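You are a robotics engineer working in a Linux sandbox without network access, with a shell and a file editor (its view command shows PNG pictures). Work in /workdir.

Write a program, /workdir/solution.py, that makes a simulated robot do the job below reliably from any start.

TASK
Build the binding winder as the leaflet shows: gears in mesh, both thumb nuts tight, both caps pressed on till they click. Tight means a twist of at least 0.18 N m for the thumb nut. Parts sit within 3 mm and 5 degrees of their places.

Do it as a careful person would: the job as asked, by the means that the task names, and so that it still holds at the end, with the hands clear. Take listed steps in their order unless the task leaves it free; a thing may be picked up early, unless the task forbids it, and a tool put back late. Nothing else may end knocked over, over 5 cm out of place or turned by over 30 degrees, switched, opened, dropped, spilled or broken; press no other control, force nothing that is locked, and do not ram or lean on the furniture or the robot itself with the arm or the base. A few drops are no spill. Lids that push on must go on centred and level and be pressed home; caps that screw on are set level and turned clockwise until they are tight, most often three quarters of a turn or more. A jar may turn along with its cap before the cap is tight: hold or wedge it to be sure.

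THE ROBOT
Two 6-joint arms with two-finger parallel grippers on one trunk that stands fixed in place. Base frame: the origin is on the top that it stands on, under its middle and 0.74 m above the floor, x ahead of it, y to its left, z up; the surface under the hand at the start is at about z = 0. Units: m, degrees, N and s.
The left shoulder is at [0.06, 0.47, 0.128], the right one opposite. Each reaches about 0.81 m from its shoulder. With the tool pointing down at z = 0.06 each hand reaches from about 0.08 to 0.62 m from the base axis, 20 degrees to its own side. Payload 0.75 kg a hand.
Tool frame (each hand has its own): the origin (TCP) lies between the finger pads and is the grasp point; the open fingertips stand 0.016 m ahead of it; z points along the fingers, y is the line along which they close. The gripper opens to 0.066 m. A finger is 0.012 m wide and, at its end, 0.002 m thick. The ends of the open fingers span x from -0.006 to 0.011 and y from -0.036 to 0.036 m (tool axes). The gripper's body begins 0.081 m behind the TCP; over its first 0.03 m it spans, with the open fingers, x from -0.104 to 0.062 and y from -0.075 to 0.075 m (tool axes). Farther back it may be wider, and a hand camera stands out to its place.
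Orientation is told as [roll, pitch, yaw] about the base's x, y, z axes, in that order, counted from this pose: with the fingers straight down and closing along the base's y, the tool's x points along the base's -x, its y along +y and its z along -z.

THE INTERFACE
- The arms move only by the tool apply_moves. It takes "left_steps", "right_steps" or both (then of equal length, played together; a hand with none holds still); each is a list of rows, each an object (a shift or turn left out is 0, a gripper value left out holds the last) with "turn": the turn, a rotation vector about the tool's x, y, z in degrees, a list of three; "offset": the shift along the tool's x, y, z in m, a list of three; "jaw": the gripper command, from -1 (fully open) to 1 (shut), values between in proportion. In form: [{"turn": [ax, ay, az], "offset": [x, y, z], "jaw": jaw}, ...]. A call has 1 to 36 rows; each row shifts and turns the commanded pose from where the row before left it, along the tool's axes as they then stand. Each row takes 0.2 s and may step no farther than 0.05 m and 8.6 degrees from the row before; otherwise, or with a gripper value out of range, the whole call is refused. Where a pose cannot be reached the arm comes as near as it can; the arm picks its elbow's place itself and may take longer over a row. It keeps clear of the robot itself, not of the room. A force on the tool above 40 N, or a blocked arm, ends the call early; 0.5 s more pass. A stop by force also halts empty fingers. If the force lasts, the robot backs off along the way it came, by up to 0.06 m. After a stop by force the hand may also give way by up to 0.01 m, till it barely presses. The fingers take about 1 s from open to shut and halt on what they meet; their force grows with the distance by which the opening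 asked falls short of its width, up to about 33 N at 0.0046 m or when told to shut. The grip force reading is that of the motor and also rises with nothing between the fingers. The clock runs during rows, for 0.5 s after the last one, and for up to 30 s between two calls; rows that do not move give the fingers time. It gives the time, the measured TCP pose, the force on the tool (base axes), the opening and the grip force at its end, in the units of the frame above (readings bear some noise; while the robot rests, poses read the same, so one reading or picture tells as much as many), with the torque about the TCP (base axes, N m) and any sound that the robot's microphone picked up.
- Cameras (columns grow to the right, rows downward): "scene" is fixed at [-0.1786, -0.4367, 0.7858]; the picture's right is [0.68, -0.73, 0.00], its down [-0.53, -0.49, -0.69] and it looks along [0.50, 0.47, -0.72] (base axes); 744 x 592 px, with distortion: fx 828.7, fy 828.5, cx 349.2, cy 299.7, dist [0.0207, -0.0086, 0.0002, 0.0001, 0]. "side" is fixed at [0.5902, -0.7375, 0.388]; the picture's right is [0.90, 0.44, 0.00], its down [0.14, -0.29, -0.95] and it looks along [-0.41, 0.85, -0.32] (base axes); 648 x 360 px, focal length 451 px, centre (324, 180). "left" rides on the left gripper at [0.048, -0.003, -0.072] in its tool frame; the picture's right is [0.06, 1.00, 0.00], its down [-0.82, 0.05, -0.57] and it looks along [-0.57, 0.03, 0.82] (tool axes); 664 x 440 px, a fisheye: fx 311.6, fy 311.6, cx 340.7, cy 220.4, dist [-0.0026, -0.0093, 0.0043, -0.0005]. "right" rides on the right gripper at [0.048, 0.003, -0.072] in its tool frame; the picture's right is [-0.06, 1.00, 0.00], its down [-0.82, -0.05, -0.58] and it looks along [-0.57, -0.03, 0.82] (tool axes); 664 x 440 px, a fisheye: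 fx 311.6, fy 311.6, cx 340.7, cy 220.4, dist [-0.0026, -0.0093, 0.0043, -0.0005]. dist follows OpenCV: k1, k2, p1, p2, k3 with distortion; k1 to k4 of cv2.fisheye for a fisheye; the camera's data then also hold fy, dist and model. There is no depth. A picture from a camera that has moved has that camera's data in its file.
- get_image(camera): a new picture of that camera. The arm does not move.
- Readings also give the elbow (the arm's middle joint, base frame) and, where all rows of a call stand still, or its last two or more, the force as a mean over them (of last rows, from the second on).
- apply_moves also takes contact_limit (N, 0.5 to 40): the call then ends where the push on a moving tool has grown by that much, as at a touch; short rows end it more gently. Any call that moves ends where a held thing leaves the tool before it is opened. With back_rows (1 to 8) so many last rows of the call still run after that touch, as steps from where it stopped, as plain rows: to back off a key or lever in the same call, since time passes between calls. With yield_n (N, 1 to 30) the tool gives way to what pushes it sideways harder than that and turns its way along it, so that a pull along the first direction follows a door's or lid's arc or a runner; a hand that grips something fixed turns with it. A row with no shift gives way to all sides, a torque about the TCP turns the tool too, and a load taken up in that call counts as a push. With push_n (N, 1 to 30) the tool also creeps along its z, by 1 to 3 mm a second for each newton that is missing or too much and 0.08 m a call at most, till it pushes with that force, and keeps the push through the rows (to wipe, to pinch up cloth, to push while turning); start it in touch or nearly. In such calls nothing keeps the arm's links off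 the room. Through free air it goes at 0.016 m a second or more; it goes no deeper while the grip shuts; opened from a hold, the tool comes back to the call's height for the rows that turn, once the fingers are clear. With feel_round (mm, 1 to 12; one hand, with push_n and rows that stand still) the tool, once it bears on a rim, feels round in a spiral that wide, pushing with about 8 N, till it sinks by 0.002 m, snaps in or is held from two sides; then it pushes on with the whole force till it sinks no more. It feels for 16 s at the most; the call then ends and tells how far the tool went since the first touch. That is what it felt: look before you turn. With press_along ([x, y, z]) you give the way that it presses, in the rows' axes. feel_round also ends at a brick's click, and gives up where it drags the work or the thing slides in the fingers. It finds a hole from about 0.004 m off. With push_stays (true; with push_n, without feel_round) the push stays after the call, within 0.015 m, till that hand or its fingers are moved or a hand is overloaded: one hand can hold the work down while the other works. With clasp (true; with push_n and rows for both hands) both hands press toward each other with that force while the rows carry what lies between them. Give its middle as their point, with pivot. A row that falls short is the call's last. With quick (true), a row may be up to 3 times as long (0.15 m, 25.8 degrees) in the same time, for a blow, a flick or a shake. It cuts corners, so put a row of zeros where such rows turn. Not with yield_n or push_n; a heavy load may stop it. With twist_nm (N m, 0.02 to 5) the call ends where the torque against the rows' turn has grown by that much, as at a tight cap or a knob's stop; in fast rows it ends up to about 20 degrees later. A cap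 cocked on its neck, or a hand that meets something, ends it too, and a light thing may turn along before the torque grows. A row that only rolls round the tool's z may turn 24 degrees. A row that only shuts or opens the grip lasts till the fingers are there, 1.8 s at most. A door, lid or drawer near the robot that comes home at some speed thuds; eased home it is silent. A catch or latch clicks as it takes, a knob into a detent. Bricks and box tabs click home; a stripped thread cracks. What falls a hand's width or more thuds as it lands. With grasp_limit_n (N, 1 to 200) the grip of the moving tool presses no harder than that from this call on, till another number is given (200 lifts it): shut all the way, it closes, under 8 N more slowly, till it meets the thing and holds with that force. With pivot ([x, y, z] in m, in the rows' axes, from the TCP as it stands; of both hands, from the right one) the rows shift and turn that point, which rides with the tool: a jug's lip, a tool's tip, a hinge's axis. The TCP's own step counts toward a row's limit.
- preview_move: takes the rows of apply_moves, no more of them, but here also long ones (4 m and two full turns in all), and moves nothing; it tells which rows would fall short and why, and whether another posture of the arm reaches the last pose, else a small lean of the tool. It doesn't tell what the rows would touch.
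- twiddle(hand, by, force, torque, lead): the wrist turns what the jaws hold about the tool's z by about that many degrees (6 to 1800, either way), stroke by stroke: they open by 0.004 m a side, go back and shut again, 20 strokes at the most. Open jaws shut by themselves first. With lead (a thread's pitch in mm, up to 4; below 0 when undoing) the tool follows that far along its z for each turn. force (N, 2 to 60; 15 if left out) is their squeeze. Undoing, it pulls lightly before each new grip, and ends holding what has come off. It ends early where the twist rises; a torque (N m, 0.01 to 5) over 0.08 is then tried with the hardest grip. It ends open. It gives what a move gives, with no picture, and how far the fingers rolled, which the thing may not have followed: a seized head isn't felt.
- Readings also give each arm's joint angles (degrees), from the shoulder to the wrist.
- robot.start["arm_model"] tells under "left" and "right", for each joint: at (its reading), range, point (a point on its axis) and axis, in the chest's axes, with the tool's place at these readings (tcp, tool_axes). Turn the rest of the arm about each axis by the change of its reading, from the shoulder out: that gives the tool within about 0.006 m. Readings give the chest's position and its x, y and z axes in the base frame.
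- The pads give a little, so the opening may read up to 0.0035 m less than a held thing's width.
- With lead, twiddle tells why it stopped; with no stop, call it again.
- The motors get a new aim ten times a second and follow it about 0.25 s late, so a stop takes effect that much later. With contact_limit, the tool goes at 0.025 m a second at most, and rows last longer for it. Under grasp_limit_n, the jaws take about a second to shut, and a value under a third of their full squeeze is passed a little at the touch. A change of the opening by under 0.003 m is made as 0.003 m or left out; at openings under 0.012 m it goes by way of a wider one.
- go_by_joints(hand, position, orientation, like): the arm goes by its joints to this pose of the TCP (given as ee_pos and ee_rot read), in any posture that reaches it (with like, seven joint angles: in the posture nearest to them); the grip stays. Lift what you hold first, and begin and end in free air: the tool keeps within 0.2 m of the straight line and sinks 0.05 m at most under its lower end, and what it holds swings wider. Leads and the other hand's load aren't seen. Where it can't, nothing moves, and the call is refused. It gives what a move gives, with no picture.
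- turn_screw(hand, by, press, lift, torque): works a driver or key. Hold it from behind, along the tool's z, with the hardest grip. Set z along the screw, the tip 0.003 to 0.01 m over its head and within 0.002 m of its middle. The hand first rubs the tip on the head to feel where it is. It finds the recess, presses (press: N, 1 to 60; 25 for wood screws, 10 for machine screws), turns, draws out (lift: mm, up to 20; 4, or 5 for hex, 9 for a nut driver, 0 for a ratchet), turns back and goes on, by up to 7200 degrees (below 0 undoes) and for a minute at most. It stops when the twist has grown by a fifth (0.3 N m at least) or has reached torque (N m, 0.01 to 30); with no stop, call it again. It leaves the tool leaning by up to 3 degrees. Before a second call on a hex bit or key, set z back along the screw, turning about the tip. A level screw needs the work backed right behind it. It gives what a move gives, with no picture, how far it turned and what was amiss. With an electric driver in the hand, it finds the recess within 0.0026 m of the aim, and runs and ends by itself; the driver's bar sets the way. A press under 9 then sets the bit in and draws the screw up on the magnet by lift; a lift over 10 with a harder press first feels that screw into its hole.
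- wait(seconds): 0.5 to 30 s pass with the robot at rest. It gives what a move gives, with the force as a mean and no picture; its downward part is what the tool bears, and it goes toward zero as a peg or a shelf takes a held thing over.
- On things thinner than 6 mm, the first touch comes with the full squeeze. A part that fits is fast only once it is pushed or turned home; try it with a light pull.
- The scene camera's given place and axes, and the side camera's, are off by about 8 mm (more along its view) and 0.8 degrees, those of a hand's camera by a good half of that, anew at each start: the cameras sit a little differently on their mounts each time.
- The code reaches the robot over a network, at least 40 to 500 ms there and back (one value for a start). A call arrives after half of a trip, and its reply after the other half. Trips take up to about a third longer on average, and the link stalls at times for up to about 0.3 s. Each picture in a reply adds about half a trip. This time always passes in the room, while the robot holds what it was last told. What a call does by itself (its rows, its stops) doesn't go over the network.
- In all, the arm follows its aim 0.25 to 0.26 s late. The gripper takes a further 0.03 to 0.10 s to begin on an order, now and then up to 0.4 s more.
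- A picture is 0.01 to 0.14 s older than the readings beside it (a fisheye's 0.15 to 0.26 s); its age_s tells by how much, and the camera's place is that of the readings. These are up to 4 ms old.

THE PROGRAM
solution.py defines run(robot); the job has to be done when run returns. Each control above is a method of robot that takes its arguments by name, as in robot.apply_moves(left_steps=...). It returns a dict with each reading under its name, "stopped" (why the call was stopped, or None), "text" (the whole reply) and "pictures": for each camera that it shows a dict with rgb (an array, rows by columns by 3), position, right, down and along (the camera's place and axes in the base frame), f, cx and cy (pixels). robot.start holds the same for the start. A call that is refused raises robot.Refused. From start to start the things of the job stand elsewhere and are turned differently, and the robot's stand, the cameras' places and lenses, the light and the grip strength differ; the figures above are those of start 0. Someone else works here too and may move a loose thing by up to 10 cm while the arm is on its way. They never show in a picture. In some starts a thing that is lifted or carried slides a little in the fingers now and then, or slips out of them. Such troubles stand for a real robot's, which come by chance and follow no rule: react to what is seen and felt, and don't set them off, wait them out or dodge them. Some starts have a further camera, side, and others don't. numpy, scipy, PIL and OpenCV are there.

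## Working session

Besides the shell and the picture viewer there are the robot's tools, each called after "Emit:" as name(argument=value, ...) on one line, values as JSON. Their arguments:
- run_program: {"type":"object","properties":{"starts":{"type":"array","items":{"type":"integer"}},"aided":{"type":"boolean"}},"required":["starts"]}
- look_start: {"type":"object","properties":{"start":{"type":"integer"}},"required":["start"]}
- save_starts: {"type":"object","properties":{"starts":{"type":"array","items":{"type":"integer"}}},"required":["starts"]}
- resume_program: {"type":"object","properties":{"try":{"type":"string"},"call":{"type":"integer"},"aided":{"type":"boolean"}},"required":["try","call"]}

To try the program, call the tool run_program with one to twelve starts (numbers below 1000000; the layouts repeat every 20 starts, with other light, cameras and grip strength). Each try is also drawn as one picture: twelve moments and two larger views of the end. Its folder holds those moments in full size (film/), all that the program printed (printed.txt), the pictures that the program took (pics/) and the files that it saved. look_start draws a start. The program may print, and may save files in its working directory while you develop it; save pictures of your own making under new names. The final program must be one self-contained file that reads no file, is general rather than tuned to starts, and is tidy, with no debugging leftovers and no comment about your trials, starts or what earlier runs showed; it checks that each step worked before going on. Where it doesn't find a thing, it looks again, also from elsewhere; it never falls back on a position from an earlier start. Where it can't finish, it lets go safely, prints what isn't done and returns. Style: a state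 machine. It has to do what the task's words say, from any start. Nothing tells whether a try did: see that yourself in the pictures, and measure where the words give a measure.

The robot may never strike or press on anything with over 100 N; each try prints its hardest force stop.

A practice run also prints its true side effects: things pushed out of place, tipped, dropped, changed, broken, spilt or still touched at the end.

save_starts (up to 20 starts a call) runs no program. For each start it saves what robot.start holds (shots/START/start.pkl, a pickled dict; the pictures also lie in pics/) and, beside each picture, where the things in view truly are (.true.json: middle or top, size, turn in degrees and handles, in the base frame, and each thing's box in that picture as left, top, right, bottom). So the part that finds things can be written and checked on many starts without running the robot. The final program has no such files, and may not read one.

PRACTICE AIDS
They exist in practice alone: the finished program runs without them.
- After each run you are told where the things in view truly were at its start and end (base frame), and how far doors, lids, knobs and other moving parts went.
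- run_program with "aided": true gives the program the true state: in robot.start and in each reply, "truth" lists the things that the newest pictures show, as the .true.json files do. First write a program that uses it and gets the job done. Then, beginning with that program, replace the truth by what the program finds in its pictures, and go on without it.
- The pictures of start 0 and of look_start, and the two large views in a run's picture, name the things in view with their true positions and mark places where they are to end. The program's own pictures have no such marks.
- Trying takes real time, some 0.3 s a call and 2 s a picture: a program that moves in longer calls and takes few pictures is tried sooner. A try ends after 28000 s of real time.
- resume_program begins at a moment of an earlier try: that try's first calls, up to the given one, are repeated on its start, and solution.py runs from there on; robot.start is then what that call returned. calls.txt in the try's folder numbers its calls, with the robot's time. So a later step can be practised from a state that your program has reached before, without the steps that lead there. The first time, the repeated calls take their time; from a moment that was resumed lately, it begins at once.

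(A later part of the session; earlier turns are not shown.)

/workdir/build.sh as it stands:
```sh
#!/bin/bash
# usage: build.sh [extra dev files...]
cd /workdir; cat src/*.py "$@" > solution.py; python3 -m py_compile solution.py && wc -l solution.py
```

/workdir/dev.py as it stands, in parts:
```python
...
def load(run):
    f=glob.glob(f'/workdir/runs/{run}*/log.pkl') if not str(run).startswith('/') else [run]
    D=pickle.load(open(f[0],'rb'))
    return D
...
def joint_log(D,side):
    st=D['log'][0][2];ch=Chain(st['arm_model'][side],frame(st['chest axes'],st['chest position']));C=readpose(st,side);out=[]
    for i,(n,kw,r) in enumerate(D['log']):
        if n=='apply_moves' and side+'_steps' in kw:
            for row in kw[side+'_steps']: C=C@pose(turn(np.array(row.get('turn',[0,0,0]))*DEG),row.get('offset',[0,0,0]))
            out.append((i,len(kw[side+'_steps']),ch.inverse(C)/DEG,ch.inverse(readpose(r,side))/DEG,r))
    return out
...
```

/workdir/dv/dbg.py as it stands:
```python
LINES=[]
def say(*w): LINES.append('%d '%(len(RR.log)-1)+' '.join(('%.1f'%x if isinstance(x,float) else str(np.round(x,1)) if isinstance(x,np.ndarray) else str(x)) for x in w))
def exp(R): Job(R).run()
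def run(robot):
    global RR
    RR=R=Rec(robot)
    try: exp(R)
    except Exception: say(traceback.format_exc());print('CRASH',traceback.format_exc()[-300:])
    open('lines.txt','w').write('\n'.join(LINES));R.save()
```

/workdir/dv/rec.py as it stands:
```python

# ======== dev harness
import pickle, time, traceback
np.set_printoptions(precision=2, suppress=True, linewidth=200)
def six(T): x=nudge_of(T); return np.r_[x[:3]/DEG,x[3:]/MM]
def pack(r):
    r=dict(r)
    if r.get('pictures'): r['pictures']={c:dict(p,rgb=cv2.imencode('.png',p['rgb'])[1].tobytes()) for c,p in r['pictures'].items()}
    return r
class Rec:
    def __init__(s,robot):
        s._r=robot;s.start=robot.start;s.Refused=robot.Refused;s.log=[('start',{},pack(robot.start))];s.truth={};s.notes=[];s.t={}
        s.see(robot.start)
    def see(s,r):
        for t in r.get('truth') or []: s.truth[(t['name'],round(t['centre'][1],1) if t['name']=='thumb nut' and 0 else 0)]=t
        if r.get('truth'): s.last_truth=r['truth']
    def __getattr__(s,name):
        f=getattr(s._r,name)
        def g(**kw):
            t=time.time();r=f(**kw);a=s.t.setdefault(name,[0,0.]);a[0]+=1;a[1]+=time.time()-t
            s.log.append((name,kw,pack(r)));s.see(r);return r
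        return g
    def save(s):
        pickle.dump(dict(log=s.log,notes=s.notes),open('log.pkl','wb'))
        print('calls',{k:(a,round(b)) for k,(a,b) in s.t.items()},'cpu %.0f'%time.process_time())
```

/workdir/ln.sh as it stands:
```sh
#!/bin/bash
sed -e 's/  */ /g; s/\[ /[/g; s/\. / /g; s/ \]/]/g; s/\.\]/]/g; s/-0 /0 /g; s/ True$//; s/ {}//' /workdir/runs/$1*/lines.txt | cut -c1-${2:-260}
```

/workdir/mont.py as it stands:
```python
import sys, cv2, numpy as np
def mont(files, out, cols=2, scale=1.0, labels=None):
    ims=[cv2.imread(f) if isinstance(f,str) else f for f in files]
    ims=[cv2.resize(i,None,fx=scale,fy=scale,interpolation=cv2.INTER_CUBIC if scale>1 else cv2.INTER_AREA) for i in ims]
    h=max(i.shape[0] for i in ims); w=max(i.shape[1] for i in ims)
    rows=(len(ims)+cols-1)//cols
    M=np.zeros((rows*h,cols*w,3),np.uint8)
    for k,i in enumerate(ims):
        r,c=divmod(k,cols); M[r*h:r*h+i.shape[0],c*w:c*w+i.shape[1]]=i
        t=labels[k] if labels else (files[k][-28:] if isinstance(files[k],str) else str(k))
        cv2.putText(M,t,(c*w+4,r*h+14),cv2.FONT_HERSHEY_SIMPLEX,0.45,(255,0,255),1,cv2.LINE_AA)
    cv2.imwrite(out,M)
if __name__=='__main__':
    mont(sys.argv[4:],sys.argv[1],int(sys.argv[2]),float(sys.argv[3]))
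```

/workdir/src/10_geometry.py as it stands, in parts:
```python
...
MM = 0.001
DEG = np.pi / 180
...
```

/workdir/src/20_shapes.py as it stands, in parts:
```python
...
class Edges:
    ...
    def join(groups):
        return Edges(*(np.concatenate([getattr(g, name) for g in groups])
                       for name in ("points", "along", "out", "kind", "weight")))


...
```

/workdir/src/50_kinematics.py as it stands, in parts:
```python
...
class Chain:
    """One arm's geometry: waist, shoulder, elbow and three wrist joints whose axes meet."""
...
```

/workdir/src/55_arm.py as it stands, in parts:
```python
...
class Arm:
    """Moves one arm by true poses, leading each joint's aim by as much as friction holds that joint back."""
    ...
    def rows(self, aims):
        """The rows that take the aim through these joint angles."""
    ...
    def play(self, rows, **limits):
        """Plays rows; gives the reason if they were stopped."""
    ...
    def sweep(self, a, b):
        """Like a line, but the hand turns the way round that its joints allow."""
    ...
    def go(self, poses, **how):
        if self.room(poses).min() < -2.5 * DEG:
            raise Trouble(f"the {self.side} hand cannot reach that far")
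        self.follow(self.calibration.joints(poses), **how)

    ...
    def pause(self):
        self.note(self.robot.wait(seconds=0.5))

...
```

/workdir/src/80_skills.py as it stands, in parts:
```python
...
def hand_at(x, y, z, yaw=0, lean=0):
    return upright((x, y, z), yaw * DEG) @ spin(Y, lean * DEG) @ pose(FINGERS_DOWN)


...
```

```bash
cd /workdir; ./ln.sh 011_start30 170 | awk '$1>=304 && $1<=380' | cut -c1-150; cat > t.py <<'E'
from dev import *
D=load('011_start30')
for i in range(300,376):
    n,kw,r=D['log'][i]
    if r.get('truth'):
        print(i,n,[(t['name'],np.round(np.array(t['centre'])*1000,1).tolist(),t['yaw'],t['tilt']) for t in r['truth'] if t['name'] in('winder base',) or t['name']=='thumb nut' and t['centre'][2]>.05])
print(D['log'][371][2]['truth'][0])
E
python3 t.py
```

```text
304 lower 1.3 1.8 0.0 [0.3 2.5 7]
304 seated [0 0 0.3 -0.7 -0.2 5.8] False
306 == check thumb nut 452.7
307 on pin 0.71 0.77 0.75 p1.0
307 check [0.1 -0.2 0.3 -0.3 0 5.6] False
307 == fasten thumb nut 452.7
311 base 0.77 324 [0.1 -0.1 -0.9]
314 stroke 319.7 4.7 7.3 25.1 False [-0.6 0.8 -0.8]
318 stroke 319.2 3.8 5.4 23.9 False [-1.2 -0.1 -2.6]
321 base 0.71 270 [-0.1 -0.3 -0.6]
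326 stroke 319.4 2.9 5.3 24.7 False [-4.2 -0.9 -0.2]
331 stroke 319.7 2.0 4.6 25.1 False [-3.8 2.2 -0.3]
334 base 0.66 270 [-0.8 -1.7 -1.2]
341 stroke 318.6 1.1 7.2 25.1 False [-4.5 0.3 -0.6]
351 stroke 319.6 0.2 6.0 25.1 False [-3.8 3 -1.7]
354 base 0.65 272 [-0.8 -1.9 -0.5]
360 stroke 269.3 0.0 -18.0 25.1 True [-6.4 -1.9 -1]
361 pull 18.4 110.1
362 pull 20.4 112.1
363 pull 21.8 114.3
364 pull 19.6 117.3
365 pull 17.3 119.5
366 pull 22.3 121.8
367 pull 27.9 124.2
368 pull 24.3 127.0
370 == check thumb nut 600.4
371 base 0.44 169 [0 0 0]
371 on pin 0.20 0.14 0.13 p0.6
371 TROUBLE the thumb nut is not on its pin
371 == recover thumb nut 600.4
374 == search thumb nut 605.1
378 base 0.75 675 [-1.8 -3.4 -1.8]
300 apply_moves [('thumb nut', [306.0, -25.0, 79.0], 31.0, 0), ('winder base', [305.0, 100.0, 41.0], -90.0, 0)]
301 apply_moves [('thumb nut', [305.0, -25.0, 79.0], 31.0, 0), ('winder base', [305.0, 100.0, 41.0], -90.0, 0)]
302 apply_moves [('thumb nut', [305.0, -25.0, 78.0], 31.0, 1), ('winder base', [305.0, 100.0, 41.0], -90.0, 0)]
303 apply_moves [('thumb nut', [305.0, -25.0, 75.0], 31.0, 0), ('winder base', [305.0, 100.0, 41.0], -90.0, 0)]
304 apply_moves [('thumb nut', [305.0, -25.0, 74.0], 31.0, 0), ('winder base', [305.0, 100.0, 41.0], -90.0, 0)]
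305 apply_moves [('thumb nut', [305.0, -25.0, 74.0], 31.0, 0), ('winder base', [305.0, 100.0, 41.0], -90.0, 0)]
306 apply_moves [('thumb nut', [305.0, -25.0, 74.0], 31.0, 0), ('winder base', [305.0, 100.0, 41.0], -90.0, 0)]
307 get_image [('thumb nut', [305.0, -25.0, 74.0], 31.0, 0), ('winder base', [305.0, 100.0, 41.0], -90.0, 0)]
308 preview_move [('thumb nut', [305.0, -25.0, 74.0], 31.0, 0), ('winder base', [305.0, 100.0, 41.0], -90.0, 0)]
309 apply_moves [('thumb nut', [305.0, -25.0, 74.0], 31.0, 0), ('winder base', [305.0, 100.0, 41.0], -90.0, 0)]
310 apply_moves [('thumb nut', [305.0, -25.0, 74.0], 31.0, 0), ('winder base', [305.0, 100.0, 41.0], -90.0, 0)]
311 get_image [('thumb nut', [305.0, -25.0, 74.0], 31.0, 0), ('winder base', [305.0, 100.0, 41.0], -90.0, 0)]
312 apply_moves [('thumb nut', [305.0, -25.0, 74.0], 31.0, 0), ('winder base', [305.0, 100.0, 41.0], -90.0, 0)]
313 apply_moves [('thumb nut', [305.0, -25.0, 74.0], 32.0, 0), ('winder base', [305.0, 100.0, 41.0], -90.0, 0)]
314 apply_moves [('thumb nut', [305.0, -25.0, 73.0], 73.0, 0), ('winder base', [305.0, 100.0, 41.0], -90.0, 0)]
315 apply_moves [('thumb nut', [305.0, -25.0, 73.0], 73.0, 0), ('winder base', [305.0, 100.0, 41.0], -90.0, 0)]
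316 apply_moves [('thumb nut', [305.0, -25.0, 73.0], 73.0, 0), ('winder base', [305.0, 100.0, 41.0], -90.0, 0)]
317 apply_moves [('thumb nut', [305.0, -25.0, 73.0], 75.0, 0), ('winder base', [305.0, 100.0, 41.0], -90.0, 0)]
318 apply_moves [('thumb nut', [304.0, -26.0, 72.0], 116.0, 0), ('winder base', [305.0, 99.0, 41.0], -90.0, 0)]
319 apply_moves [('thumb nut', [304.0, -26.0, 72.0], 116.0, 0), ('winder base', [305.0, 99.0, 41.0], -90.0, 0)]
320 apply_moves [('thumb nut', [304.0, -26.0, 72.0], 116.0, 0), ('winder base', [305.0, 99.0, 41.0], -90.0, 0)]
321 get_image [('thumb nut', [304.0, -26.0, 72.0], 116.0, 0), ('winder base', [305.0, 99.0, 41.0], -90.0, 0)]
322 apply_moves [('thumb nut', [304.0, -26.0, 72.0], 116.0, 0), ('winder base', [305.0, 99.0, 41.0], -90.0, 0)]
323 apply_moves [('thumb nut', [304.0, -26.0, 72.0], 116.0, 0), ('winder base', [305.0, 99.0, 41.0], -90.0, 0)]
324 apply_moves [('thumb nut', [304.0, -26.0, 72.0], 116.0, 0), ('winder base', [305.0, 99.0, 41.0], -90.0, 0)]
325 apply_moves [('thumb nut', [304.0, -26.0, 72.0], 117.0, 0), ('winder base', [305.0, 99.0, 41.0], -90.0, 0)]
326 apply_moves [('thumb nut', [301.0, -27.0, 71.0], 157.0, 0), ('winder base', [303.0, 98.0, 41.0], -91.0, 0)]
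327 apply_moves [('thumb nut', [301.0, -27.0, 71.0], 157.0, 0), ('winder base', [303.0, 98.0, 41.0], -91.0, 0)]
328 apply_moves [('thumb nut', [301.0, -27.0, 71.0], 157.0, 0), ('winder base', [303.0, 98.0, 41.0], -91.0, 0)]
329 apply_moves [('thumb nut', [301.0, -27.0, 71.0], 157.0, 0), ('winder base', [303.0, 98.0, 41.0], -91.0, 0)]
330 apply_moves [('thumb nut', [301.0, -27.0, 71.0], 158.0, 0), ('winder base', [303.0, 98.0, 41.0], -91.0, 0)]
331 apply_moves [('thumb nut', [301.0, -27.0, 70.0], -163.0, 0), ('winder base', [303.0, 98.0, 41.0], -91.0, 0)]
332 apply_moves [('thumb nut', [301.0, -27.0, 70.0], -163.0, 0), ('winder base', [303.0, 98.0, 41.0], -91.0, 0)]
333 apply_moves [('thumb nut', [301.0, -27.0, 70.0], -163.0, 0), ('winder base', [303.0, 98.0, 41.0], -91.0, 0)]
334 get_image [('thumb nut', [301.0, -27.0, 70.0], -163.0, 0), ('winder base', [303.0, 98.0, 41.0], -91.0, 0)]
335 apply_moves [('thumb nut', [301.0, -27.0, 70.0], -163.0, 0), ('winder base', [303.0, 98.0, 41.0], -91.0, 0)]
336 apply_moves [('thumb nut', [301.0, -27.0, 70.0], -163.0, 0), ('winder base', [303.0, 98.0, 41.0], -91.0, 0)]
337 apply_moves [('thumb nut', [301.0, -27.0, 70.0], -163.0, 0), ('winder base', [303.0, 98.0, 41.0], -91.0, 0)]
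338 apply_moves [('thumb nut', [301.0, -27.0, 70.0], -163.0, 0), ('winder base', [303.0, 98.0, 41.0], -91.0, 0)]
339 apply_moves [('thumb nut', [301.0, -27.0, 70.0], -163.0, 0), ('winder base', [303.0, 98.0, 41.0], -91.0, 0)]
340 apply_moves [('thumb nut', [301.0, -27.0, 70.0], -163.0, 0), ('winder base', [303.0, 98.0, 41.0], -91.0, 0)]
341 apply_moves [('thumb nut', [297.0, -27.0, 70.0], -122.0, 0), ('winder base', [301.0, 98.0, 41.0], -92.0, 0)]
342 apply_moves [('thumb nut', [297.0, -27.0, 70.0], -122.0, 0), ('winder base', [301.0, 98.0, 41.0], -92.0, 0)]
343 apply_moves [('thumb nut', [297.0, -27.0, 70.0], -122.0, 0), ('winder base', [301.0, 98.0, 41.0], -92.0, 0)]
344 apply_moves [('thumb nut', [297.0, -27.0, 70.0], -122.0, 0), ('winder base', [301.0, 98.0, 41.0], -92.0, 0)]
345 apply_moves [('thumb nut', [297.0, -27.0, 70.0], -122.0, 0), ('winder base', [301.0, 98.0, 41.0], -92.0, 0)]
346 apply_moves [('thumb nut', [297.0, -27.0, 70.0], -122.0, 0), ('winder base', [301.0, 98.0, 41.0], -92.0, 0)]
347 apply_moves [('thumb nut', [297.0, -27.0, 70.0], -122.0, 0), ('winder base', [301.0, 98.0, 41.0], -92.0, 0)]
348 apply_moves [('thumb nut', [297.0, -27.0, 70.0], -122.0, 0), ('winder base', [301.0, 98.0, 41.0], -92.0, 0)]
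349 apply_moves [('thumb nut', [297.0, -27.0, 70.0], -120.0, 0), ('winder base', [301.0, 98.0, 41.0], -92.0, 0)]
350 apply_moves [('thumb nut', [297.0, -27.0, 69.0], 61.0, 0), ('winder base', [301.0, 98.0, 41.0], -92.0, 0)]
351 apply_moves [('thumb nut', [297.0, -27.0, 69.0], -79.0, 0), ('winder base', [301.0, 98.0, 41.0], -92.0, 0)]
352 apply_moves [('thumb nut', [297.0, -27.0, 69.0], -79.0, 0), ('winder base', [301.0, 98.0, 41.0], -92.0, 0)]
353 apply_moves [('thumb nut', [297.0, -27.0, 69.0], -79.0, 0), ('winder base', [301.0, 98.0, 41.0], -92.0, 0)]
354 get_image [('thumb nut', [297.0, -27.0, 69.0], -79.0, 0), ('winder base', [301.0, 98.0, 41.0], -92.0, 0)]
355 apply_moves [('thumb nut', [297.0, -27.0, 69.0], -79.0, 0), ('winder base', [301.0, 98.0, 41.0], -92.0, 0)]
356 apply_moves [('thumb nut', [297.0, -27.0, 69.0], -79.0, 0), ('winder base', [301.0, 98.0, 41.0], -92.0, 0)]
357 apply_moves [('thumb nut', [297.0, -27.0, 69.0], -79.0, 0), ('winder base', [301.0, 98.0, 41.0], -92.0, 0)]
358 apply_moves [('thumb nut', [297.0, -27.0, 69.0], -78.0, 0), ('winder base', [301.0, 98.0, 41.0], -92.0, 0)]
359 apply_moves [('thumb nut', [290.0, -29.0, 68.0], 104.0, 0), ('winder base', [297.0, 96.0, 41.0], -94.0, 0)]
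360 apply_moves [('thumb nut', [290.0, -29.0, 68.0], 17.0, 0), ('winder base', [298.0, 96.0, 41.0], -93.0, 0)]
361 apply_moves [('thumb nut', [290.0, -29.0, 68.0], 17.0, 0), ('winder base', [298.0, 96.0, 41.0], -93.0, 0)]
362 apply_moves [('thumb nut', [290.0, -29.0, 68.0], 16.0, 0), ('winder base', [298.0, 96.0, 41.0], -93.0, 0)]
363 apply_moves [('thumb nut', [290.0, -29.0, 68.0], 15.0, 0), ('winder base', [298.0, 96.0, 41.0], -93.0, 0)]
364 apply_moves [('thumb nut', [290.0, -29.0, 68.0], 15.0, 0), ('winder base', [298.0, 96.0, 41.0], -93.0, 0)]
365 apply_moves [('thumb nut', [290.0, -29.0, 68.0], 14.0, 0), ('winder base', [298.0, 96.0, 41.0], -93.0, 0)]
366 apply_moves [('thumb nut', [290.0, -29.0, 68.0], 13.0, 0), ('winder base', [298.0, 96.0, 41.0], -93.0, 0)]
367 apply_moves [('thumb nut', [290.0, -29.0, 68.0], 12.0, 0), ('winder base', [298.0, 96.0, 41.0], -93.0, 0)]
368 apply_moves [('thumb nut', [290.0, -29.0, 68.0], 11.0, 0), ('winder base', [298.0, 96.0, 41.0], -93.0, 0)]
369 apply_moves [('thumb nut', [290.0, -29.0, 68.0], 11.0, 0), ('winder base', [298.0, 96.0, 41.0], -93.0, 0)]
370 apply_moves [('thumb nut', [290.0, -29.0, 68.0], 11.0, 0), ('winder base', [298.0, 96.0, 41.0], -93.0, 0)]
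371 get_image [('thumb nut', [290.0, -29.0, 68.0], 11.0, 0), ('winder base', [298.0, 96.0, 41.0], -93.0, 0)]
372 wait [('thumb nut', [290.0, -29.0, 68.0], 11.0, 0), ('winder base', [298.0, 96.0, 41.0], -93.0, 0)]
373 wait [('thumb nut', [290.0, -29.0, 68.0], 11.0, 0), ('winder base', [298.0, 96.0, 41.0], -93.0, 0)]
374 apply_moves [('thumb nut', [290.0, -29.0, 68.0], 11.0, 0), ('winder base', [298.0, 96.0, 41.0], -93.0, 0)]
375 apply_moves [('thumb nut', [290.0, -29.0, 68.0], 11.0, 0), ('winder base', [298.0, 96.0, 41.0], -93.0, 0)]
{'name': 'large gear', 'centre': [0.295, 0.044, 0.056], 'size': [0.077, 0.077, 0.052], 'yaw': 87.0, 'tilt': 0, 'foot_top_z': [0.03, 0.083]}
```

```bash
cd /workdir; cat > t.py <<'E'
from dev import *
D=load('011_start30')
L=joint_log(D,'left');pa=pq=None
for i,n,a,q,r in L:
    if 94<=i<=128: print(i,n,'daim',a-pa,'dq',q-pq,'off',a-q, r['stopped'] or '')
    pa,pq=a,q
E
python3 t.py | sed 's/  */ /g; s/\[ /[/g; s/ \]/]/g; s/-0\. /0 /g; s/ 0\. / 0 /g'; ./ln.sh 011_start30 | awk '$1>=91 && $1<=130'
```

```text
95 7 daim [-0.2 1. 1.95 -0.3 -2.39 0.19] dq [-0.26 0.85 1.34 -0.12 -1.98 0.39] off [-0.11 0.39 0.24 -0.06 -0.41 0.15] 
97 6 daim [0. 0.25 0 0 0 0.] dq [-0.02 0.17 0.26 -0.03 -0.44 0.04] off [-0.09 0.46 -0.02 -0.03 0.02 0.11] 
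98 4 daim [0. 0 0 -0.31 -0.74 -0.] dq [-0.05 0.27 0.02 -0.45 -0.57 -0.04] off [-0.05 0.2 -0.04 0.11 -0.14 0.15] 
99 6 daim [0 -1.54 0 0 0 -0.] dq [0.03 -0.09 0.08 -0.1 -0.17 0.09] off [-0.08 -1.25 -0.12 0.21 0.04 0.06] 
100 6 daim [0 -0.11 0 0 0 -0.] dq [-0.05 -0.02 -0.07 0.11 0.06 -0.03] off [-0.03 -1.34 -0.05 0.1 -0.02 0.09] 
101 4 daim [0 0 0. 0.47 0.26 -0.] dq [0.04 -0.12 -0.07 0.26 0.32 0.06] off [-0.07 -1.23 0.02 0.32 -0.08 0.03] 
102 4 daim [0. 0 0 -0.45 -0.25 0.] dq [-0.05 -0.18 0.22 0.07 -0.28 -0.19] off [-0.02 -1.05 -0.2 -0.21 -0.05 0.22] 
103 4 daim [0. 0 0 -0.02 -0.16 -0.] dq [0 -0.04 0.02 -0.54 -0.13 0.14] off [-0.02 -1.01 -0.22 0.32 -0.09 0.08] 
104 6 daim [0. 2. 0 0 0 0.] dq [-0.01 0.44 -0.03 -0.06 -0.19 0.06] off [0 0.56 -0.19 0.38 0.1 0.02] 
105 3 daim [-0.25 0.1 0 0.45 -0.4 -0.42] dq [-0.18 0.02 -0.04 0.51 -0.14 -0.4] off [-0.07 0.64 -0.16 0.32 -0.16 -0.01] 
106 5 daim [0.24 0.29 0.52 -0.31 -0.35 0.32] dq [0.03 0.01 0.12 -0.17 -0.5 0.04] off [0.15 0.92 0.25 0.18 0 0.27] 
107 4 daim [0.2 -2.58 -1.36 0.32 1.97 0.04] dq [0.3 -0.53 -0.37 0.01 1.56 0.21] off [0.05 -1.13 -0.74 0.49 0.41 0.1] 
109 3 daim [0.29 -0.78 2.9 -1.51 -3.48 0.9] dq [0.16 -0.75 2.13 -1.14 -2.9 0.98] off [0.18 -1.16 0.03 0.11 -0.18 0.01] 
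110 4 daim [0 0 0 0.49 -0.31 -0.42] dq [0.03 -0.08 0.05 0.52 -0.13 -0.41] off [0.15 -1.08 -0.02 0.09 -0.35 -0.] 
111 4 daim [0. 0 0 -0.56 -0.17 0.32] dq [0.04 -0.02 0.02 -0.78 -0.08 0.55] off [0.11 -1.06 -0.04 0.31 -0.45 -0.23] 
112 4 daim [0 0 0 0.35 -0.12 -0.26] dq [-0.04 -0.03 0 0.59 -0.59 -0.52] off [0.15 -1.03 -0.04 0.07 0.02 0.03] 
113 4 daim [0. 0 0 -0.39 0.48 0.25] dq [0.01 -0.02 0.05 -0.57 0.69 0.3] off [0.14 -1.01 -0.09 0.25 -0.2 -0.02] 
114 4 daim [0 0 0 0.41 -0.53 -0.] dq [0.04 -0.07 0.08 0.3 -0.21 0.12] off [0.1 -0.93 -0.17 0.36 -0.52 -0.14] 
115 4 daim [0. 0 0 -0.43 -0.18 -0.19] dq [0.01 0 -0.07 -0.04 -0.35 -0.35] off [0.09 -0.93 -0.1 -0.03 -0.36 0.02] 
116 6 daim [0. 2.03 0 0 0 0.] dq [0.01 0.51 0.05 -0.75 -0.56 0.47] off [0.08 0.59 -0.15 0.72 0.2 -0.45] 
117 3 daim [-0.43 0.27 -0.85 0.34 -0.09 -0.26] dq [-0.19 0.31 -0.39 0.71 -0.13 -0.67] off [-0.16 0.55 -0.6 0.35 0.24 -0.04] 
118 5 daim [0.05 0.57 -0.37 0.02 -0.23 0.] dq [0 0.43 -0.73 -0.01 0.31 0.07] off [-0.11 0.69 -0.24 0.38 -0.3 -0.11] 
119 5 daim [0.43 -3.1 1.01 0 1.46 0.55] dq [0.22 -1.09 0.48 0.06 1.14 0.21] off [0.09 -1.31 0.28 0.31 0.01 0.24] 
121 6 daim [0. 1.89 0 0 0 0.] dq [-0.04 0.25 0.25 0.05 0.02 0.07] off [0.14 0.34 0.03 0.26 0 0.17] 
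122 4 daim [0 0 0 0.11 -0.52 -0.] dq [0.12 0.06 0.05 -0.14 -0.07 0.4] off [0.02 0.28 -0.02 0.51 -0.45 -0.23] 
123 6 daim [0 -1.67 0 0 0 -0.] dq [0.07 -0.01 -0.13 -0.1 0.07 0.21] off [-0.04 -1.39 0.12 0.61 -0.52 -0.44] 
124 4 daim [0. 0 0 -0.7 0 0.17] dq [0. -0.09 0.08 0.06 -0.12 -0.61] off [-0.05 -1.29 0.03 -0.15 -0.4 0.33] 
125 4 daim [0. 0 0 -0.15 0 0.43] dq [-0.02 -0.31 0.28 -0.3 -0.63 0.64] off [-0.02 -0.98 -0.24 0 0.23 0.12] 
126 6 daim [0. 1.34 0 0 0 0.] dq [-0.01 0 0.04 0 -0.04 0.] off [-0.02 0.36 -0.29 0 0.27 0.12] 
127 4 daim [0 0 0 0.35 -0.09 -0.35] dq [0. 0.01 0.02 0 -0.03 0.01] off [-0.02 0.35 -0.3 0.35 0.21 -0.23] 
128 6 daim [0. 0.69 0 0 0 0.] dq [-0.01 0.58 -0.01 0.1 0.14 -0.11] off [-0.01 0.46 -0.29 0.26 0.07 -0.13] 
91 base 0.96 27 [0 0 0] False
91 held 0.89 0.84 p1.0 [-0.1 0.1 -0] [0.8 0.7 0.2]
91 vote large gear [10.7 5.6 2.9 2 2.5 4.2]
91 == mount large gear 137.1
94 held 0.93 0.87 p0.8 [0 0 -0] [0 0 0.1]
96 base 1.00 81 [0 -0.1 0.2] False
96 held 0.95 0.90 p0.8 [0 -0.1 -0] [0 0 -0]
103 aimed [0.3 0.5 -0.1 -1.5 0 25.6]
105 lower 3.0 3.5 3.0 [-2.6 3.7 3.9]
106 lower 3.0 6.0 2.7 [-0.7 1.1 9.8]
106 gate 22.2 [0.7 0.4 -0.1 -2.8 1.8 21.9]
108 held 0.93 0.88 p0.9 [0.1 2 -0.2] [0.8 0 -0.3]
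115 aimed [0.4 0.2 -0.2 -0.1 1.1 25.8]
117 lower 2.8 3.3 2.4 [-4.1 6.4 0.8]
118 lower 2.4 5.4 2.7 [-3 5 5.1]
118 gate 22.2 [0.6 0.3 -0.2 -4.3 5.8 21.9]
120 held 0.90 0.85 p0.9 [0 0 -0] [0.1 0 -0]
127 aimed [0.4 0.4 0.2 0 1.3 25.6]
129 lower 1.4 1.9 0.2 [1.3 -1.4 3.3]
129 gate 22.2 [-0.1 0.1 0.2 0.3 0.2 19.4]
130 lower 19.4 7.0 12.3 [-1.3 -0.5 2.6]
```

```bash
cd /workdir; cat > t.py <<'E'
from dev import *
D=load('011_start30')
L=joint_log(D,'left');pa=pq=None
print(D['log'][97][2].keys());print(D['log'][97][2]['left_joint angles'],D['log'][97][2]['left_ee_rot'],D['log'][97][2]['left_ee_pos'],D['log'][97][2]['left_elbow'])
E=[]
for i,n,a,q,r in L:
    j=np.array(r['left_joint angles'])[Chain.USED];E.append(q-j)
    if 95<=i<=128: print(i,'daim',a-pa,'dj',j-pj,'off',a-j)
    pa,pj=a,j
E=np.array(E);print(E.mean(0),E.std(0))
E
python3 t.py | sed 's/  */ /g; s/\[ /[/g; s/ \]/]/g; s/-0\. /0 /g; s/ 0\. / 0 /g'
```

```text
dict_keys(['stopped', 'text', 'clock', 'left_ee_pos', 'left_ee_rot', 'left_wrist_force', 'left_torque', 'left_finger_gap', 'left_gripper_force', 'left_joint angles', 'left_elbow', 'right_ee_pos', 'right_ee_rot', 'right_wrist_force', 'right_torque', 'right_finger_gap', 'right_gripper_force', 'right_joint angles', 'right_elbow', "left joints allow a turn about the tool's z of", 'chest position', 'chest axes', 'truth', 'pictures'])
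[62.5, 19.4, 0.0, 92.5, -5.9, 52.3, 21.7] [-0.7, -16.6, -43.6] [0.3, 0.0436, 0.0876] [0.132, 0.332, 0.3909]
95 daim [-0.2 1. 1.95 -0.3 -2.39 0.19] dj [-0.3 0.9 1.3 -0.1 -1.9 0.4] off [-0.07 0.39 0.22 -0.09 -0.37 0.1]
97 daim [0. 0.25 0 0 0 0.] dj [0. 0.1 0.3 -0.1 -0.4 0.] off [-0.07 0.54 -0.08 0.01 0.03 0.1]
98 daim [0. 0 0 -0.31 -0.74 -0.] dj [0. 0.3 0 -0.4 -0.6 0.] off [-0.07 0.24 -0.08 0.1 -0.11 0.1]
99 daim [0 -1.54 0 0 0 -0.] dj [0. -0.1 0 0. -0.1 0.1] off [-0.07 -1.2 -0.08 0.1 -0.01 0.]
100 daim [0 -0.11 0 0 0 -0.] dj [0. 0 0. 0 0. -0.1] off [-0.07 -1.31 -0.08 0.1 -0.01 0.1]
101 daim [0 0 0. 0.47 0.26 -0.] dj [0. -0.1 0 0.3 0.2 0.] off [-0.07 -1.21 -0.08 0.27 0.05 0.1]
102 daim [0. 0 0 -0.45 -0.25 0.] dj [0. -0.2 0.2 0 -0.2 0.] off [-0.07 -1.01 -0.28 -0.17 0 0.1]
103 daim [0. 0 0 -0.02 -0.16 -0.] dj [-0.1 0 0. -0.5 0 0.1] off [0.03 -1.01 -0.28 0.31 -0.17 0.]
104 daim [0. 2. 0 0 0 0.] dj [0. 0.4 0 0. -0.3 0.] off [0.03 0.59 -0.28 0.31 0.13 0.]
105 daim [-0.25 0.1 0 0.45 -0.4 -0.42] dj [-0.1 0 -0.1 0.4 -0.1 -0.4] off [-0.12 0.7 -0.18 0.36 -0.17 -0.02]
106 daim [0.24 0.29 0.52 -0.31 -0.35 0.32] dj [0. 0.1 0.1 -0.1 -0.5 0.] off [0.13 0.89 0.24 0.15 -0.02 0.3]
107 daim [0.2 -2.58 -1.36 0.32 1.97 0.04] dj [0.3 -0.6 -0.3 0 1.5 0.2] off [0.03 -1.09 -0.82 0.47 0.45 0.14]
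109 daim [0.29 -0.78 2.9 -1.51 -3.48 0.9] dj [0.2 -0.7 2.1 -1.2 -2.8 1.1] off [0.12 -1.17 -0.02 0.16 -0.23 -0.06]
110 daim [0 0 0 0.49 -0.31 -0.42] dj [0. -0.1 0 0.6 -0.2 -0.5] off [0.12 -1.07 -0.02 0.05 -0.33 0.02]
111 daim [0. 0 0 -0.56 -0.17 0.32] dj [0. 0 0. -0.8 0 0.5] off [0.12 -1.07 -0.02 0.29 -0.5 -0.16]
112 daim [0 0 0 0.35 -0.12 -0.26] dj [0. -0.1 0 0.5 -0.6 -0.4] off [0.12 -0.97 -0.02 0.14 -0.03 -0.03]
113 daim [0. 0 0 -0.39 0.48 0.25] dj [0. 0 0.2 -0.6 0.6 0.3] off [0.12 -0.97 -0.22 0.35 -0.15 -0.07]
114 daim [0 0 0 0.41 -0.53 -0.] dj [0. 0 0. 0.4 -0.1 0.1] off [0.12 -0.97 -0.22 0.37 -0.58 -0.17]
115 daim [0. 0 0 -0.43 -0.18 -0.19] dj [0. -0.1 -0.1 0 -0.4 -0.4] off [0.12 -0.87 -0.12 -0.06 -0.37 0.03]
116 daim [0. 2.03 0 0 0 0.] dj [0. 0.6 0.1 -0.7 -0.6 0.4] off [0.12 0.56 -0.22 0.64 0.23 -0.37]
117 daim [-0.43 0.27 -0.85 0.34 -0.09 -0.26] dj [-0.1 0.2 -0.5 0.6 0 -0.5] off [-0.21 0.63 -0.57 0.38 0.15 -0.13]
118 daim [0.05 0.57 -0.37 0.02 -0.23 0.] dj [0. 0.5 -0.6 0.1 0.2 0.] off [-0.16 0.7 -0.33 0.3 -0.28 -0.13]
119 daim [0.43 -3.1 1.01 0 1.46 0.55] dj [0.2 -1.1 0.4 -0.1 1.1 0.3] off [0.07 -1.3 0.27 0.4 0.07 0.12]
121 daim [0. 1.89 0 0 0 0.] dj [0. 0.2 0.3 0.1 0 0.1] off [0.07 0.39 -0.03 0.3 0.07 0.02]
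122 daim [0 0 0 0.11 -0.52 -0.] dj [0. 0.1 0 -0.1 0 0.2] off [0.07 0.29 -0.03 0.51 -0.45 -0.18]
123 daim [0 -1.67 0 0 0 -0.] dj [0.1 -0.1 0 -0.1 0 0.3] off [-0.03 -1.28 -0.03 0.62 -0.45 -0.48]
124 daim [0. 0 0 -0.7 0 0.17] dj [0. 0 0. 0.1 0 -0.6] off [-0.03 -1.28 -0.03 -0.18 -0.45 0.29]
125 daim [0. 0 0 -0.15 0 0.43] dj [0. -0.3 0.2 -0.3 -0.6 0.6] off [-0.03 -0.98 -0.23 -0.03 0.15 0.12]
126 daim [0. 1.34 0 0 0 0.] dj [0. 0 0.1 0 -0.1 0.] off [-0.03 0.37 -0.33 -0.03 0.25 0.12]
127 daim [0 0 0 0.35 -0.09 -0.35] dj [0. 0 0. 0 0. 0.] off [-0.03 0.37 -0.33 0.31 0.16 -0.23]
128 daim [0. 0.69 0 0 0 0.] dj [0. 0.6 0 0. 0.1 0.] off [-0.03 0.46 -0.33 0.31 0.06 -0.23]
[0. 0.04 -0.05 0 0.01 -0.01] [0.04 0.04 0.05 0.04 0.05 0.05]
```

```bash
cd /workdir; cat > t.py <<'E'
from dev import *
for run in ('22','24','27','30'):
  D=load('011_start'+run)
  for side in('left','right'):
    L=joint_log(D,side);rows=[];pa=pq=None;Z=[]
    for i,n,a,q,r in L:
        if r['stopped'] or any('out of reach' in k for k in r): break
        if pa is not None:
            rows.append(np.r_[a-pa,q-pq,a-q,n])
        pa,pq=a,q
    A=np.array(rows);print(run,side,len(A))
    for lo,hi,name in((2,999,'big'),(0.01,.8,'small')):
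      s=''
      for j in range(6):
        d=A[:,j];p=(d>lo)&(d<hi);m=(d<-lo)&(d>-hi)
        s+=' | %.2f~%.2f %.2f~%.2f'%(np.median(A[p,12+j]),A[p,12+j].std(),np.median(A[m,12+j]),A[m,12+j].std())
      print('  ',name,s)
    z=np.abs(A[:,3:6]).max(1)<.01;zz=np.abs(A[:,:6]).max(1)<.01
    print('   no wrist aim change',(z&~zz).sum(),np.abs(A[z&~zz,6:12]).mean(0),' none',zz.sum(),np.abs(A[zz,6:12]).mean(0))
E
python3 t.py 2>&1 | grep -v Warn | sed 's/0\./\./g'
```

```text
  return _methods._mean(a, axis=axis, dtype=dtype,
  ret = ret.dtype.type(ret / rcount)
  ret = _var(a, axis=axis, dtype=dtype, out=out, ddof=ddof,
  arrmean = um.true_divide(arrmean, div, out=arrmean,
  ret = ret.dtype.type(ret / rcount)
22 left 278
   big  | .23~.17 .05~.33 | .46~.14 -.83~.64 | .19~.52 -.64~.44 | -.07~.17 -.63~.35 | .52~.35 .24~.33 | .49~.37 .17~.27
   small  | .14~.11 -.03~.13 | .48~.42 -.91~.73 | .25~.42 -.77~.50 | .13~.24 -.09~.27 | .68~.38 .19~.41 | .10~.32 -.10~.26
   no wrist aim change 61 [.03 .34 .13 .1  .18 .1 ]  none 34 [.05 .03 .04 .05 .08 .13]
22 right 42
   big  | .04~.10 -.08~.06 | .20~.26 -.85~.73 | .43~.38 .58~.48 | .39~.08 -.11~.17 | -.19~.32 -.21~.32 | .07~.16 -.09~.13
   small  | .05~.10 .04~.16 | .11~.14 -1.70~.00 | .63~.08 .53~.00 | .28~.36 .21~.21 | -.05~.15 -.53~.28 | .27~.19 -.11~.26
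   no wrist aim change 8 [.02 .19 .09 .1  .31 .09]  none 3 [.02 .12 .05 .05 .22 .07]
24 left 139
   big  | -.05~.15 -.18~.13 | .40~.20 -1.14~.64 | .58~.41 .09~.36 | .08~.33 -.16~.26 | -.38~.25 -.73~.29 | .17~.19 -.15~.29
   small  | .02~.13 -.21~.14 | .40~.26 -1.36~.85 | .75~.13 .04~.39 | .32~.19 -.06~.37 | -.28~.26 -.70~.25 | -.01~.30 -.24~.30
   no wrist aim change 20 [.05 .34 .21 .11 .32 .1 ]  none 6 [.01 .12 .09 .04 .04 .12]
24 right 31
   big  | .18~.06 .13~.17 | .39~.11 -.62~.27 | -.11~.46 -.37~.30 | -.20~.23 -.29~.40 | .19~.24 .03~.23 | .07~.18 .10~.31
   small  | .09~.00 -.15~.00 | .29~.17 -1.29~.00 | .67~.09 nan~nan | .22~.35 -.06~.20 | .13~.00 -.42~.22 | .01~.11 -.26~.23
   no wrist aim change 4 [.02 .17 .08 .03 .13 .04]  none 2 [.   .01 .07 .   .03 .14]
27 left 211
   big  | .03~.21 -.15~.18 | .80~.55 -.42~.44 | .20~.36 -.69~.81 | -.03~.31 -.13~.37 | .36~.44 -.12~.24 | .13~.32 -.13~.26
   small  | -.02~.11 -.25~.12 | .59~.48 -.92~1.03 | .29~.25 -.33~.32 | .40~.22 .16~.17 | .19~.31 .02~.30 | -.05~.20 -.36~.17
   no wrist aim change 44 [.03 .26 .14 .07 .21 .09]  none 14 [.03 .05 .06 .06 .13 .09]
27 right 104
   big  | .12~.12 -.05~.16 | -.07~.23 -1.43~.69 | .67~.24 .51~.53 | .22~.11 -.14~.19 | -.38~.31 -.27~.29 | .38~.23 -.08~.11
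   small  | .13~.06 .00~.13 | -.02~.50 -1.84~.59 | 1.02~.25 .63~.36 | .13~.18 .07~.20 | -.08~.13 -.55~.20 | .11~.18 -.19~.16
   no wrist aim change 27 [.03 .29 .12 .07 .17 .08]  none 17 [.04 .03 .05 .07 .11 .18]
30 left 246
   big  | .28~.18 .18~.14 | .49~.19 -.42~.63 | -.12~.41 -.71~.31 | -.03~.27 -.62~.26 | .45~.20 .07~.18 | .48~.33 .42~.25
   small  | .10~.14 -.07~.17 | .47~.40 -.97~.76 | .15~.18 -.64~.20 | .38~.43 .08~.23 | .05~.24 -.14~.26 | .15~.19 -.11~.21
   no wrist aim change 31 [.03 .26 .09 .12 .15 .14]  none 10 [.07 .09 .06 .04 .12 .05]
30 right 84
   big  | .12~.11 .04~.17 | .53~.20 -.79~.64 | .08~.42 -.57~.51 | .07~.09 -.56~.46 | .22~.26 .00~.20 | .12~.17 -.13~.32
   small  | .17~.07 -.09~.11 | .16~.57 -1.37~.61 | .28~.12 -.05~.06 | .28~.23 .20~.19 | .02~.29 -.32~.17 | -.17~.16 -.39~.11
   no wrist aim change 13 [.03 .08 .12 .08 .1  .08]  none 15 [.12 .05 .06 .05 .12 .16]
```

```bash
cd /workdir; cat > dv/x4.py <<'E'
def exp(R):
    arm=Arm(R,'left')
    arm.go(arm.sweep(arm.tool,hand_at(.305,.05,.14,-55)))
    def step(d,rows=2,tail=1,tag=''):
        d=np.array(d)*DEG
        aims=arm.aim+d*np.linspace(0,1,rows+1)[1:,None]
        arm.play(arm.rows(aims)+[{}]*tail);arm.aim=aims[-1]
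        say(tag,np.round((arm.aim-arm.q)/DEG*100),np.round((arm.q-q0)/DEG*100),np.round((arm.tool-T0)[:3,3]/MM,1).tolist())
    q0=arm.q;T0=arm.tool
    for k in range(6): step([0]*6,tag='zero')
    for k in range(3): arm.pause();say('wait',np.round((arm.q-q0)/DEG*100))
    for k in range(2): step([0]*6,rows=12,tag='zero12')
    for s in(1,-1):
        for k in range(10): step([0,0,0,0,.12*s,0],tag='pitch')
    for s in(1,-1):
        for k in range(8): step([0,0,0,.12*s,0,0],tag='twist')
    for s in(1,-1,1,-1): step([0,0,0,0,.9*s,0],rows=10,tag='slow')
    for k in range(4): step([0]*6,rows=1,tail=0,tag='zero1')
E
./build.sh dv/rec.py dv/dbg.py dv/x4.py
```

```text
2134 solution.py
```

Emit:
run_program(starts=[0])

```text
start 0: the program ran to its end; ended at 89 s after 56 calls; force stops 0; side effects: none; picture: runs/012_start0/film.png
truly, at the start (base frame, m): large gear middle [0.214, -0.177, 0.038], turned 16.0 degrees; small gear middle [0.15, -0.028, 0.031], turned -98.0 degrees; middle gear middle [0.181, 0.042, 0.02], turned 102.0 degrees; bridge plate middle [0.445, 0.05, 0.028], turned -90.0 degrees; crank middle [0.36, -0.305, 0.032], turned -117.0 degrees; binding reel middle [0.367, 0.302, 0.024], turned -153.0 degrees; thumb nut middle [0.499, 0.248, 0.02], turned 1.0 degrees; thumb nut middle [0.358, -0.137, 0.02], turned 152.0 degrees; crank cap middle [0.461, -0.119, 0.019], turned 110.0 degrees; reel cap middle [0.371, 0.231, 0.019], turned -102.0 degrees; winder base middle [0.305, 0.05, 0.041], turned -90.0 degrees; grey project board middle [0.35, 0.05, 0.012], turned -90.0 degrees; turned star flag middle [0.395, -0.394, 0.001], its own corners [[0.422, -0.432, 0.001], [0.42, -0.356, 0.001], [0.322, -0.394, 0.0],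 [0.322, -0.394, 0.0]], 100% lying open; turned holly flag middle [0.267, -0.396, 0.001], its own corners [[0.291, -0.435, 0.001], [0.294, -0.36, 0.001], [0.193, -0.393, 0.0], [0.193, -0.393, 0.0]], 100% lying open; turned deer flag middle [0.394, -0.505, 0.001], its own corners [[0.42, -0.543, 0.001], [0.42, -0.467, 0.001], [0.32, -0.505, 0.001], [0.32, -0.505, 0.001]], 100% lying open; winder leaflet middle [0.629, 0.033, 0.133], turned -91.0 degrees
truly, at the end (base frame, m): large gear middle [0.214, -0.177, 0.038], turned 16.0 degrees; small gear middle [0.15, -0.028, 0.031], turned -98.0 degrees; middle gear middle [0.181, 0.042, 0.02], turned 102.0 degrees; bridge plate middle [0.445, 0.05, 0.028], turned -90.0 degrees; crank middle [0.36, -0.305, 0.032], turned -117.0 degrees; binding reel middle [0.367, 0.302, 0.024], turned -153.0 degrees; thumb nut middle [0.499, 0.248, 0.02], turned 1.0 degrees; thumb nut middle [0.358, -0.137, 0.02], turned 152.0 degrees; crank cap middle [0.461, -0.119, 0.019], turned 110.0 degrees; reel cap middle [0.371, 0.231, 0.019], turned -102.0 degrees; winder base middle [0.305, 0.05, 0.041], turned -90.0 degrees; grey project board middle [0.35, 0.05, 0.012], turned -90.0 degrees; turned star flag middle [0.395, -0.394, 0.001], its own corners [[0.422, -0.432, 0.001], [0.42, -0.356, 0.001], [0.322, -0.394, 0.0], [0.322, -0.394, 0.0]], 100% lying open; turned holly flag middle [0.267, -0.396, 0.001], its own corners [[0.291, -0.435, 0.001], [0.294, -0.36, 0.001], [0.193, -0.393, 0.0], [0.193, -0.393, 0.0]], 100% lying open; winder leaflet middle [0.629, 0.033, 0.133], turned -91.0 degrees; turned deer flag middle [0.394, -0.505, 0.001], its own corners [[0.42, -0.543, 0.001], [0.42, -0.467, 0.001], [0.32, -0.505, 0.001], [0.32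, -0.505, 0.001]], 100% lying open
calls {'apply_moves': (53, 87), 'wait': (3, 3)} cpu 1
```

```bash
cd /workdir; ./ln.sh 012 | sed 's/-0\]/0]/g; s/, /,/g' | cut -d' ' -f2-
```

```text
zero [13 33 29 13 -54 -25] [0 8 -8 1 9 0] [0.0,0.0,-0.3]
zero [12 31 29 13 -51 -26] [0 11 -8 1 7 0] [0.0,-0.1,-0.5]
zero [12 30 23 13 -44 -26] [0 12 -2 1 0 0] [0.0,-0.1,-0.9]
zero [12 30 20 13 -41 -26] [0 12 1 1 -4 0] [0.0,-0.1,-1.1]
zero [11 29 19 13 -39 -28] [2 13 2 1 -5 2] [-0.1,-0.2,-1.2]
zero [7 27 17 23 -37 -33] [6 14 4 -9 -7 7] [-0.1,-0.2,-1.4]
wait [5 21 -3 -9 -7 6]
wait [5 21 -1 -9 -9 6]
wait [5 21 0 -9 -10 -4]
zero12 [6 10 35 23 -47 -24] [7 32 -14 -8 2 -2] [0.0,-0.6,-2.0]
zero12 [4 8 31 23 -42 -25] [9 34 -10 -8 -2 -1] [-0.1,-0.7,-2.3]
pitch [0 9 28 23 -27 -29] [12 32 -7 -8 -5 3] [-0.4,-0.8,-2.4]
pitch [-2 9 22 23 -10 -22] [15 33 -1 -8 -11 -4] [-0.6,-0.9,-2.7]
pitch [-3 10 18 23 7 -23] [16 32 3 -8 -15 -3] [-0.7,-0.9,-2.9]
pitch [-3 10 -20 21 36 -22] [16 31 41 -7 -32 -4] [-1.2,-0.1,-4.8]
pitch [0 7 -13 -4 -15 -17] [13 34 34 18 31 -9] [-2.7,1.2,-4.6]
pitch [0 5 -6 -4 -7 -17] [13 37 27 18 35 -9] [-2.6,1.1,-4.5]
pitch [-1 3 -3 -4 4 -27] [13 39 24 19 36 1] [-2.6,1.0,-4.5]
pitch [-1 3 -3 -4 16 -27] [13 39 24 19 36 1] [-2.6,1.0,-4.5]
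pitch [-1 3 -5 -4 30 -27] [13 39 26 19 34 1] [-2.6,1.0,-4.6]
pitch [-4 5 3 1 -29 -31] [17 37 18 14 105 5] [-3.8,2.8,-3.9]
pitch [-4 2 19 1 -53 -21] [17 40 2 13 117 -5] [-3.7,2.6,-3.4]
pitch [-4 -3 22 -7 -34 -30] [17 44 -1 21 86 5] [-3.3,1.4,-3.6]
pitch [-3 -4 23 -7 -45 -29] [16 46 -2 21 85 4] [-3.2,1.4,-3.7]
pitch [-4 2 14 -6 -44 -30] [17 40 8 20 71 5] [-3.2,1.3,-3.7]
pitch [-4 -11 31 -7 -70 -30] [16 53 -10 21 86 4] [-3.1,1.1,-3.9]
pitch [-1 -5 17 10 -5 11] [13 47 4 4 8 -37] [-1.3,-0.3,-4.2]
pitch [-1 -6 15 10 -15 11] [13 47 6 4 7 -37] [-1.3,-0.3,-4.3]
pitch [-2 -5 12 10 -24 10] [14 47 9 4 4 -36] [-1.4,-0.3,-4.4]
pitch [-6 -13 9 12 5 5] [19 55 12 2 -37 -31] [-1.0,-1.6,-5.3]
pitch [-7 -11 3 12 -3 5] [19 52 18 2 -41 -31] [-1.1,-1.5,-5.4]
twist [-7 -12 6 24 -5 4] [20 54 15 2 -40 -30] [-1.1,-1.6,-5.4]
twist [-7 -12 6 36 -5 4] [20 54 15 2 -40 -30] [-1.1,-1.6,-5.4]
twist [-8 -14 9 48 -6 4] [20 56 12 2 -39 -30] [-1.1,-1.7,-5.4]
twist [-10 -12 7 50 -5 3] [23 54 15 12 -39 -28] [-1.6,-1.9,-5.3]
twist [-13 -19 18 11 -15 5] [26 60 4 63 -29 -31] [-3.3,-3.0,-5.3]
twist [-12 -12 7 24 -1 5] [25 54 14 62 -43 -31] [-3.2,-3.0,-5.3]
twist [-13 -14 10 36 -3 5] [26 56 11 62 -42 -31] [-3.2,-3.1,-5.3]
twist [-13 -14 12 48 -4 5] [26 55 10 62 -40 -31] [-3.2,-3.1,-5.2]
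twist [-14 -16 15 36 -6 4] [26 57 6 62 -39 -30] [-3.2,-3.2,-5.2]
twist [-14 -16 15 24 -6 4] [26 57 6 62 -39 -30] [-3.2,-3.2,-5.2]
twist [-13 -17 16 12 -6 5] [25 58 5 62 -38 -31] [-3.1,-3.2,-5.2]
twist [-6 -16 16 -10 -5 13] [18 58 5 72 -39 -39] [-2.9,-3.1,-5.2]
twist [-4 -12 4 0 21 13] [17 54 18 51 -66 -39] [-1.9,-3.0,-5.5]
twist [-7 -19 11 -3 10 9] [20 61 10 41 -54 -34] [-1.9,-2.9,-5.7]
twist [-8 -10 -14 -15 26 8] [20 51 36 41 -70 -34] [-2.2,-2.5,-6.2]
twist [-7 -16 -8 -28 16 9] [19 57 29 42 -60 -35] [-2.2,-2.4,-6.4]
slow [-9 -7 -26 -1 73 14] [22 49 47 15 -27 -40] [-2.5,-0.4,-6.6]
slow [-6 -10 -2 -8 2 18] [18 52 23 22 -47 -44] [-1.6,-1.8,-5.6]
slow [-7 -17 5 13 -30 15] [20 59 16 1 76 -41] [-3.1,1.9,-5.7]
slow [-5 -10 -5 9 -36 17] [18 51 26 5 -8 -43] [-1.8,-0.2,-5.7]
zero1 [-6 -11 -2 9 -37 17] [18 53 23 5 -7 -42] [-1.8,-0.3,-5.7]
zero1 [-8 -14 5 11 -22 14] [20 56 16 3 -23 -40] [-1.5,-1.1,-5.6]
zero1 [-7 -15 6 11 -22 15] [19 57 15 3 -22 -41] [-1.4,-1.1,-5.6]
zero1 [-7 -15 6 11 -22 15] [19 57 15 3 -22 -41] [-1.4,-1.1,-5.6]
```

```bash
cd /workdir; cat > dv/x4.py <<'E'
def exp(R):
    arm=Arm(R,'left')
    arm.go(arm.sweep(arm.tool,hand_at(.305,.05,.14,-55)))
    def step(d,rows=1,tail=1):
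        d=np.array(d)*DEG
        aims=arm.aim+d*np.linspace(0,1,rows+1)[1:,None]
        q=arm.q;arm.play(arm.rows(aims)+[{}]*tail);arm.aim=aims[-1]
        return (arm.q-q)/DEG
    def series(tag,j,steps,rows=1):
        out=[];oth=[]
        for s in steps:
            dq=step(np.eye(6)[j]*s,rows);out.append('%d/%d'%(dq[j]*100,(arm.aim-arm.q)[j]/DEG*100));oth.append(np.abs(dq))
        say(tag,j,' '.join(out),np.round(np.mean(oth,0)*100))
    series('ramp',0,[.04]*9+[-.04]*12)
    series('ramp',2,[.12]*11+[-.12]*14)
    series('ramp',1,[.15]*8+[-.15]*16)
    for j in(4,3):
        series('fast',j,[1.5,-1.5]*4)
        series('fast',j,[.8,-.8]*4)
        series('3row',j,[2,-2]*3,3)
    series('fast',0,[.4,-.4]*3)
    series('fast',2,[1.5,-1.5]*3)
    series('fast',1,[2.2,-2.2]*3)
E
./build.sh dv/rec.py dv/dbg.py dv/x4.py
```

```text
2139 solution.py
```

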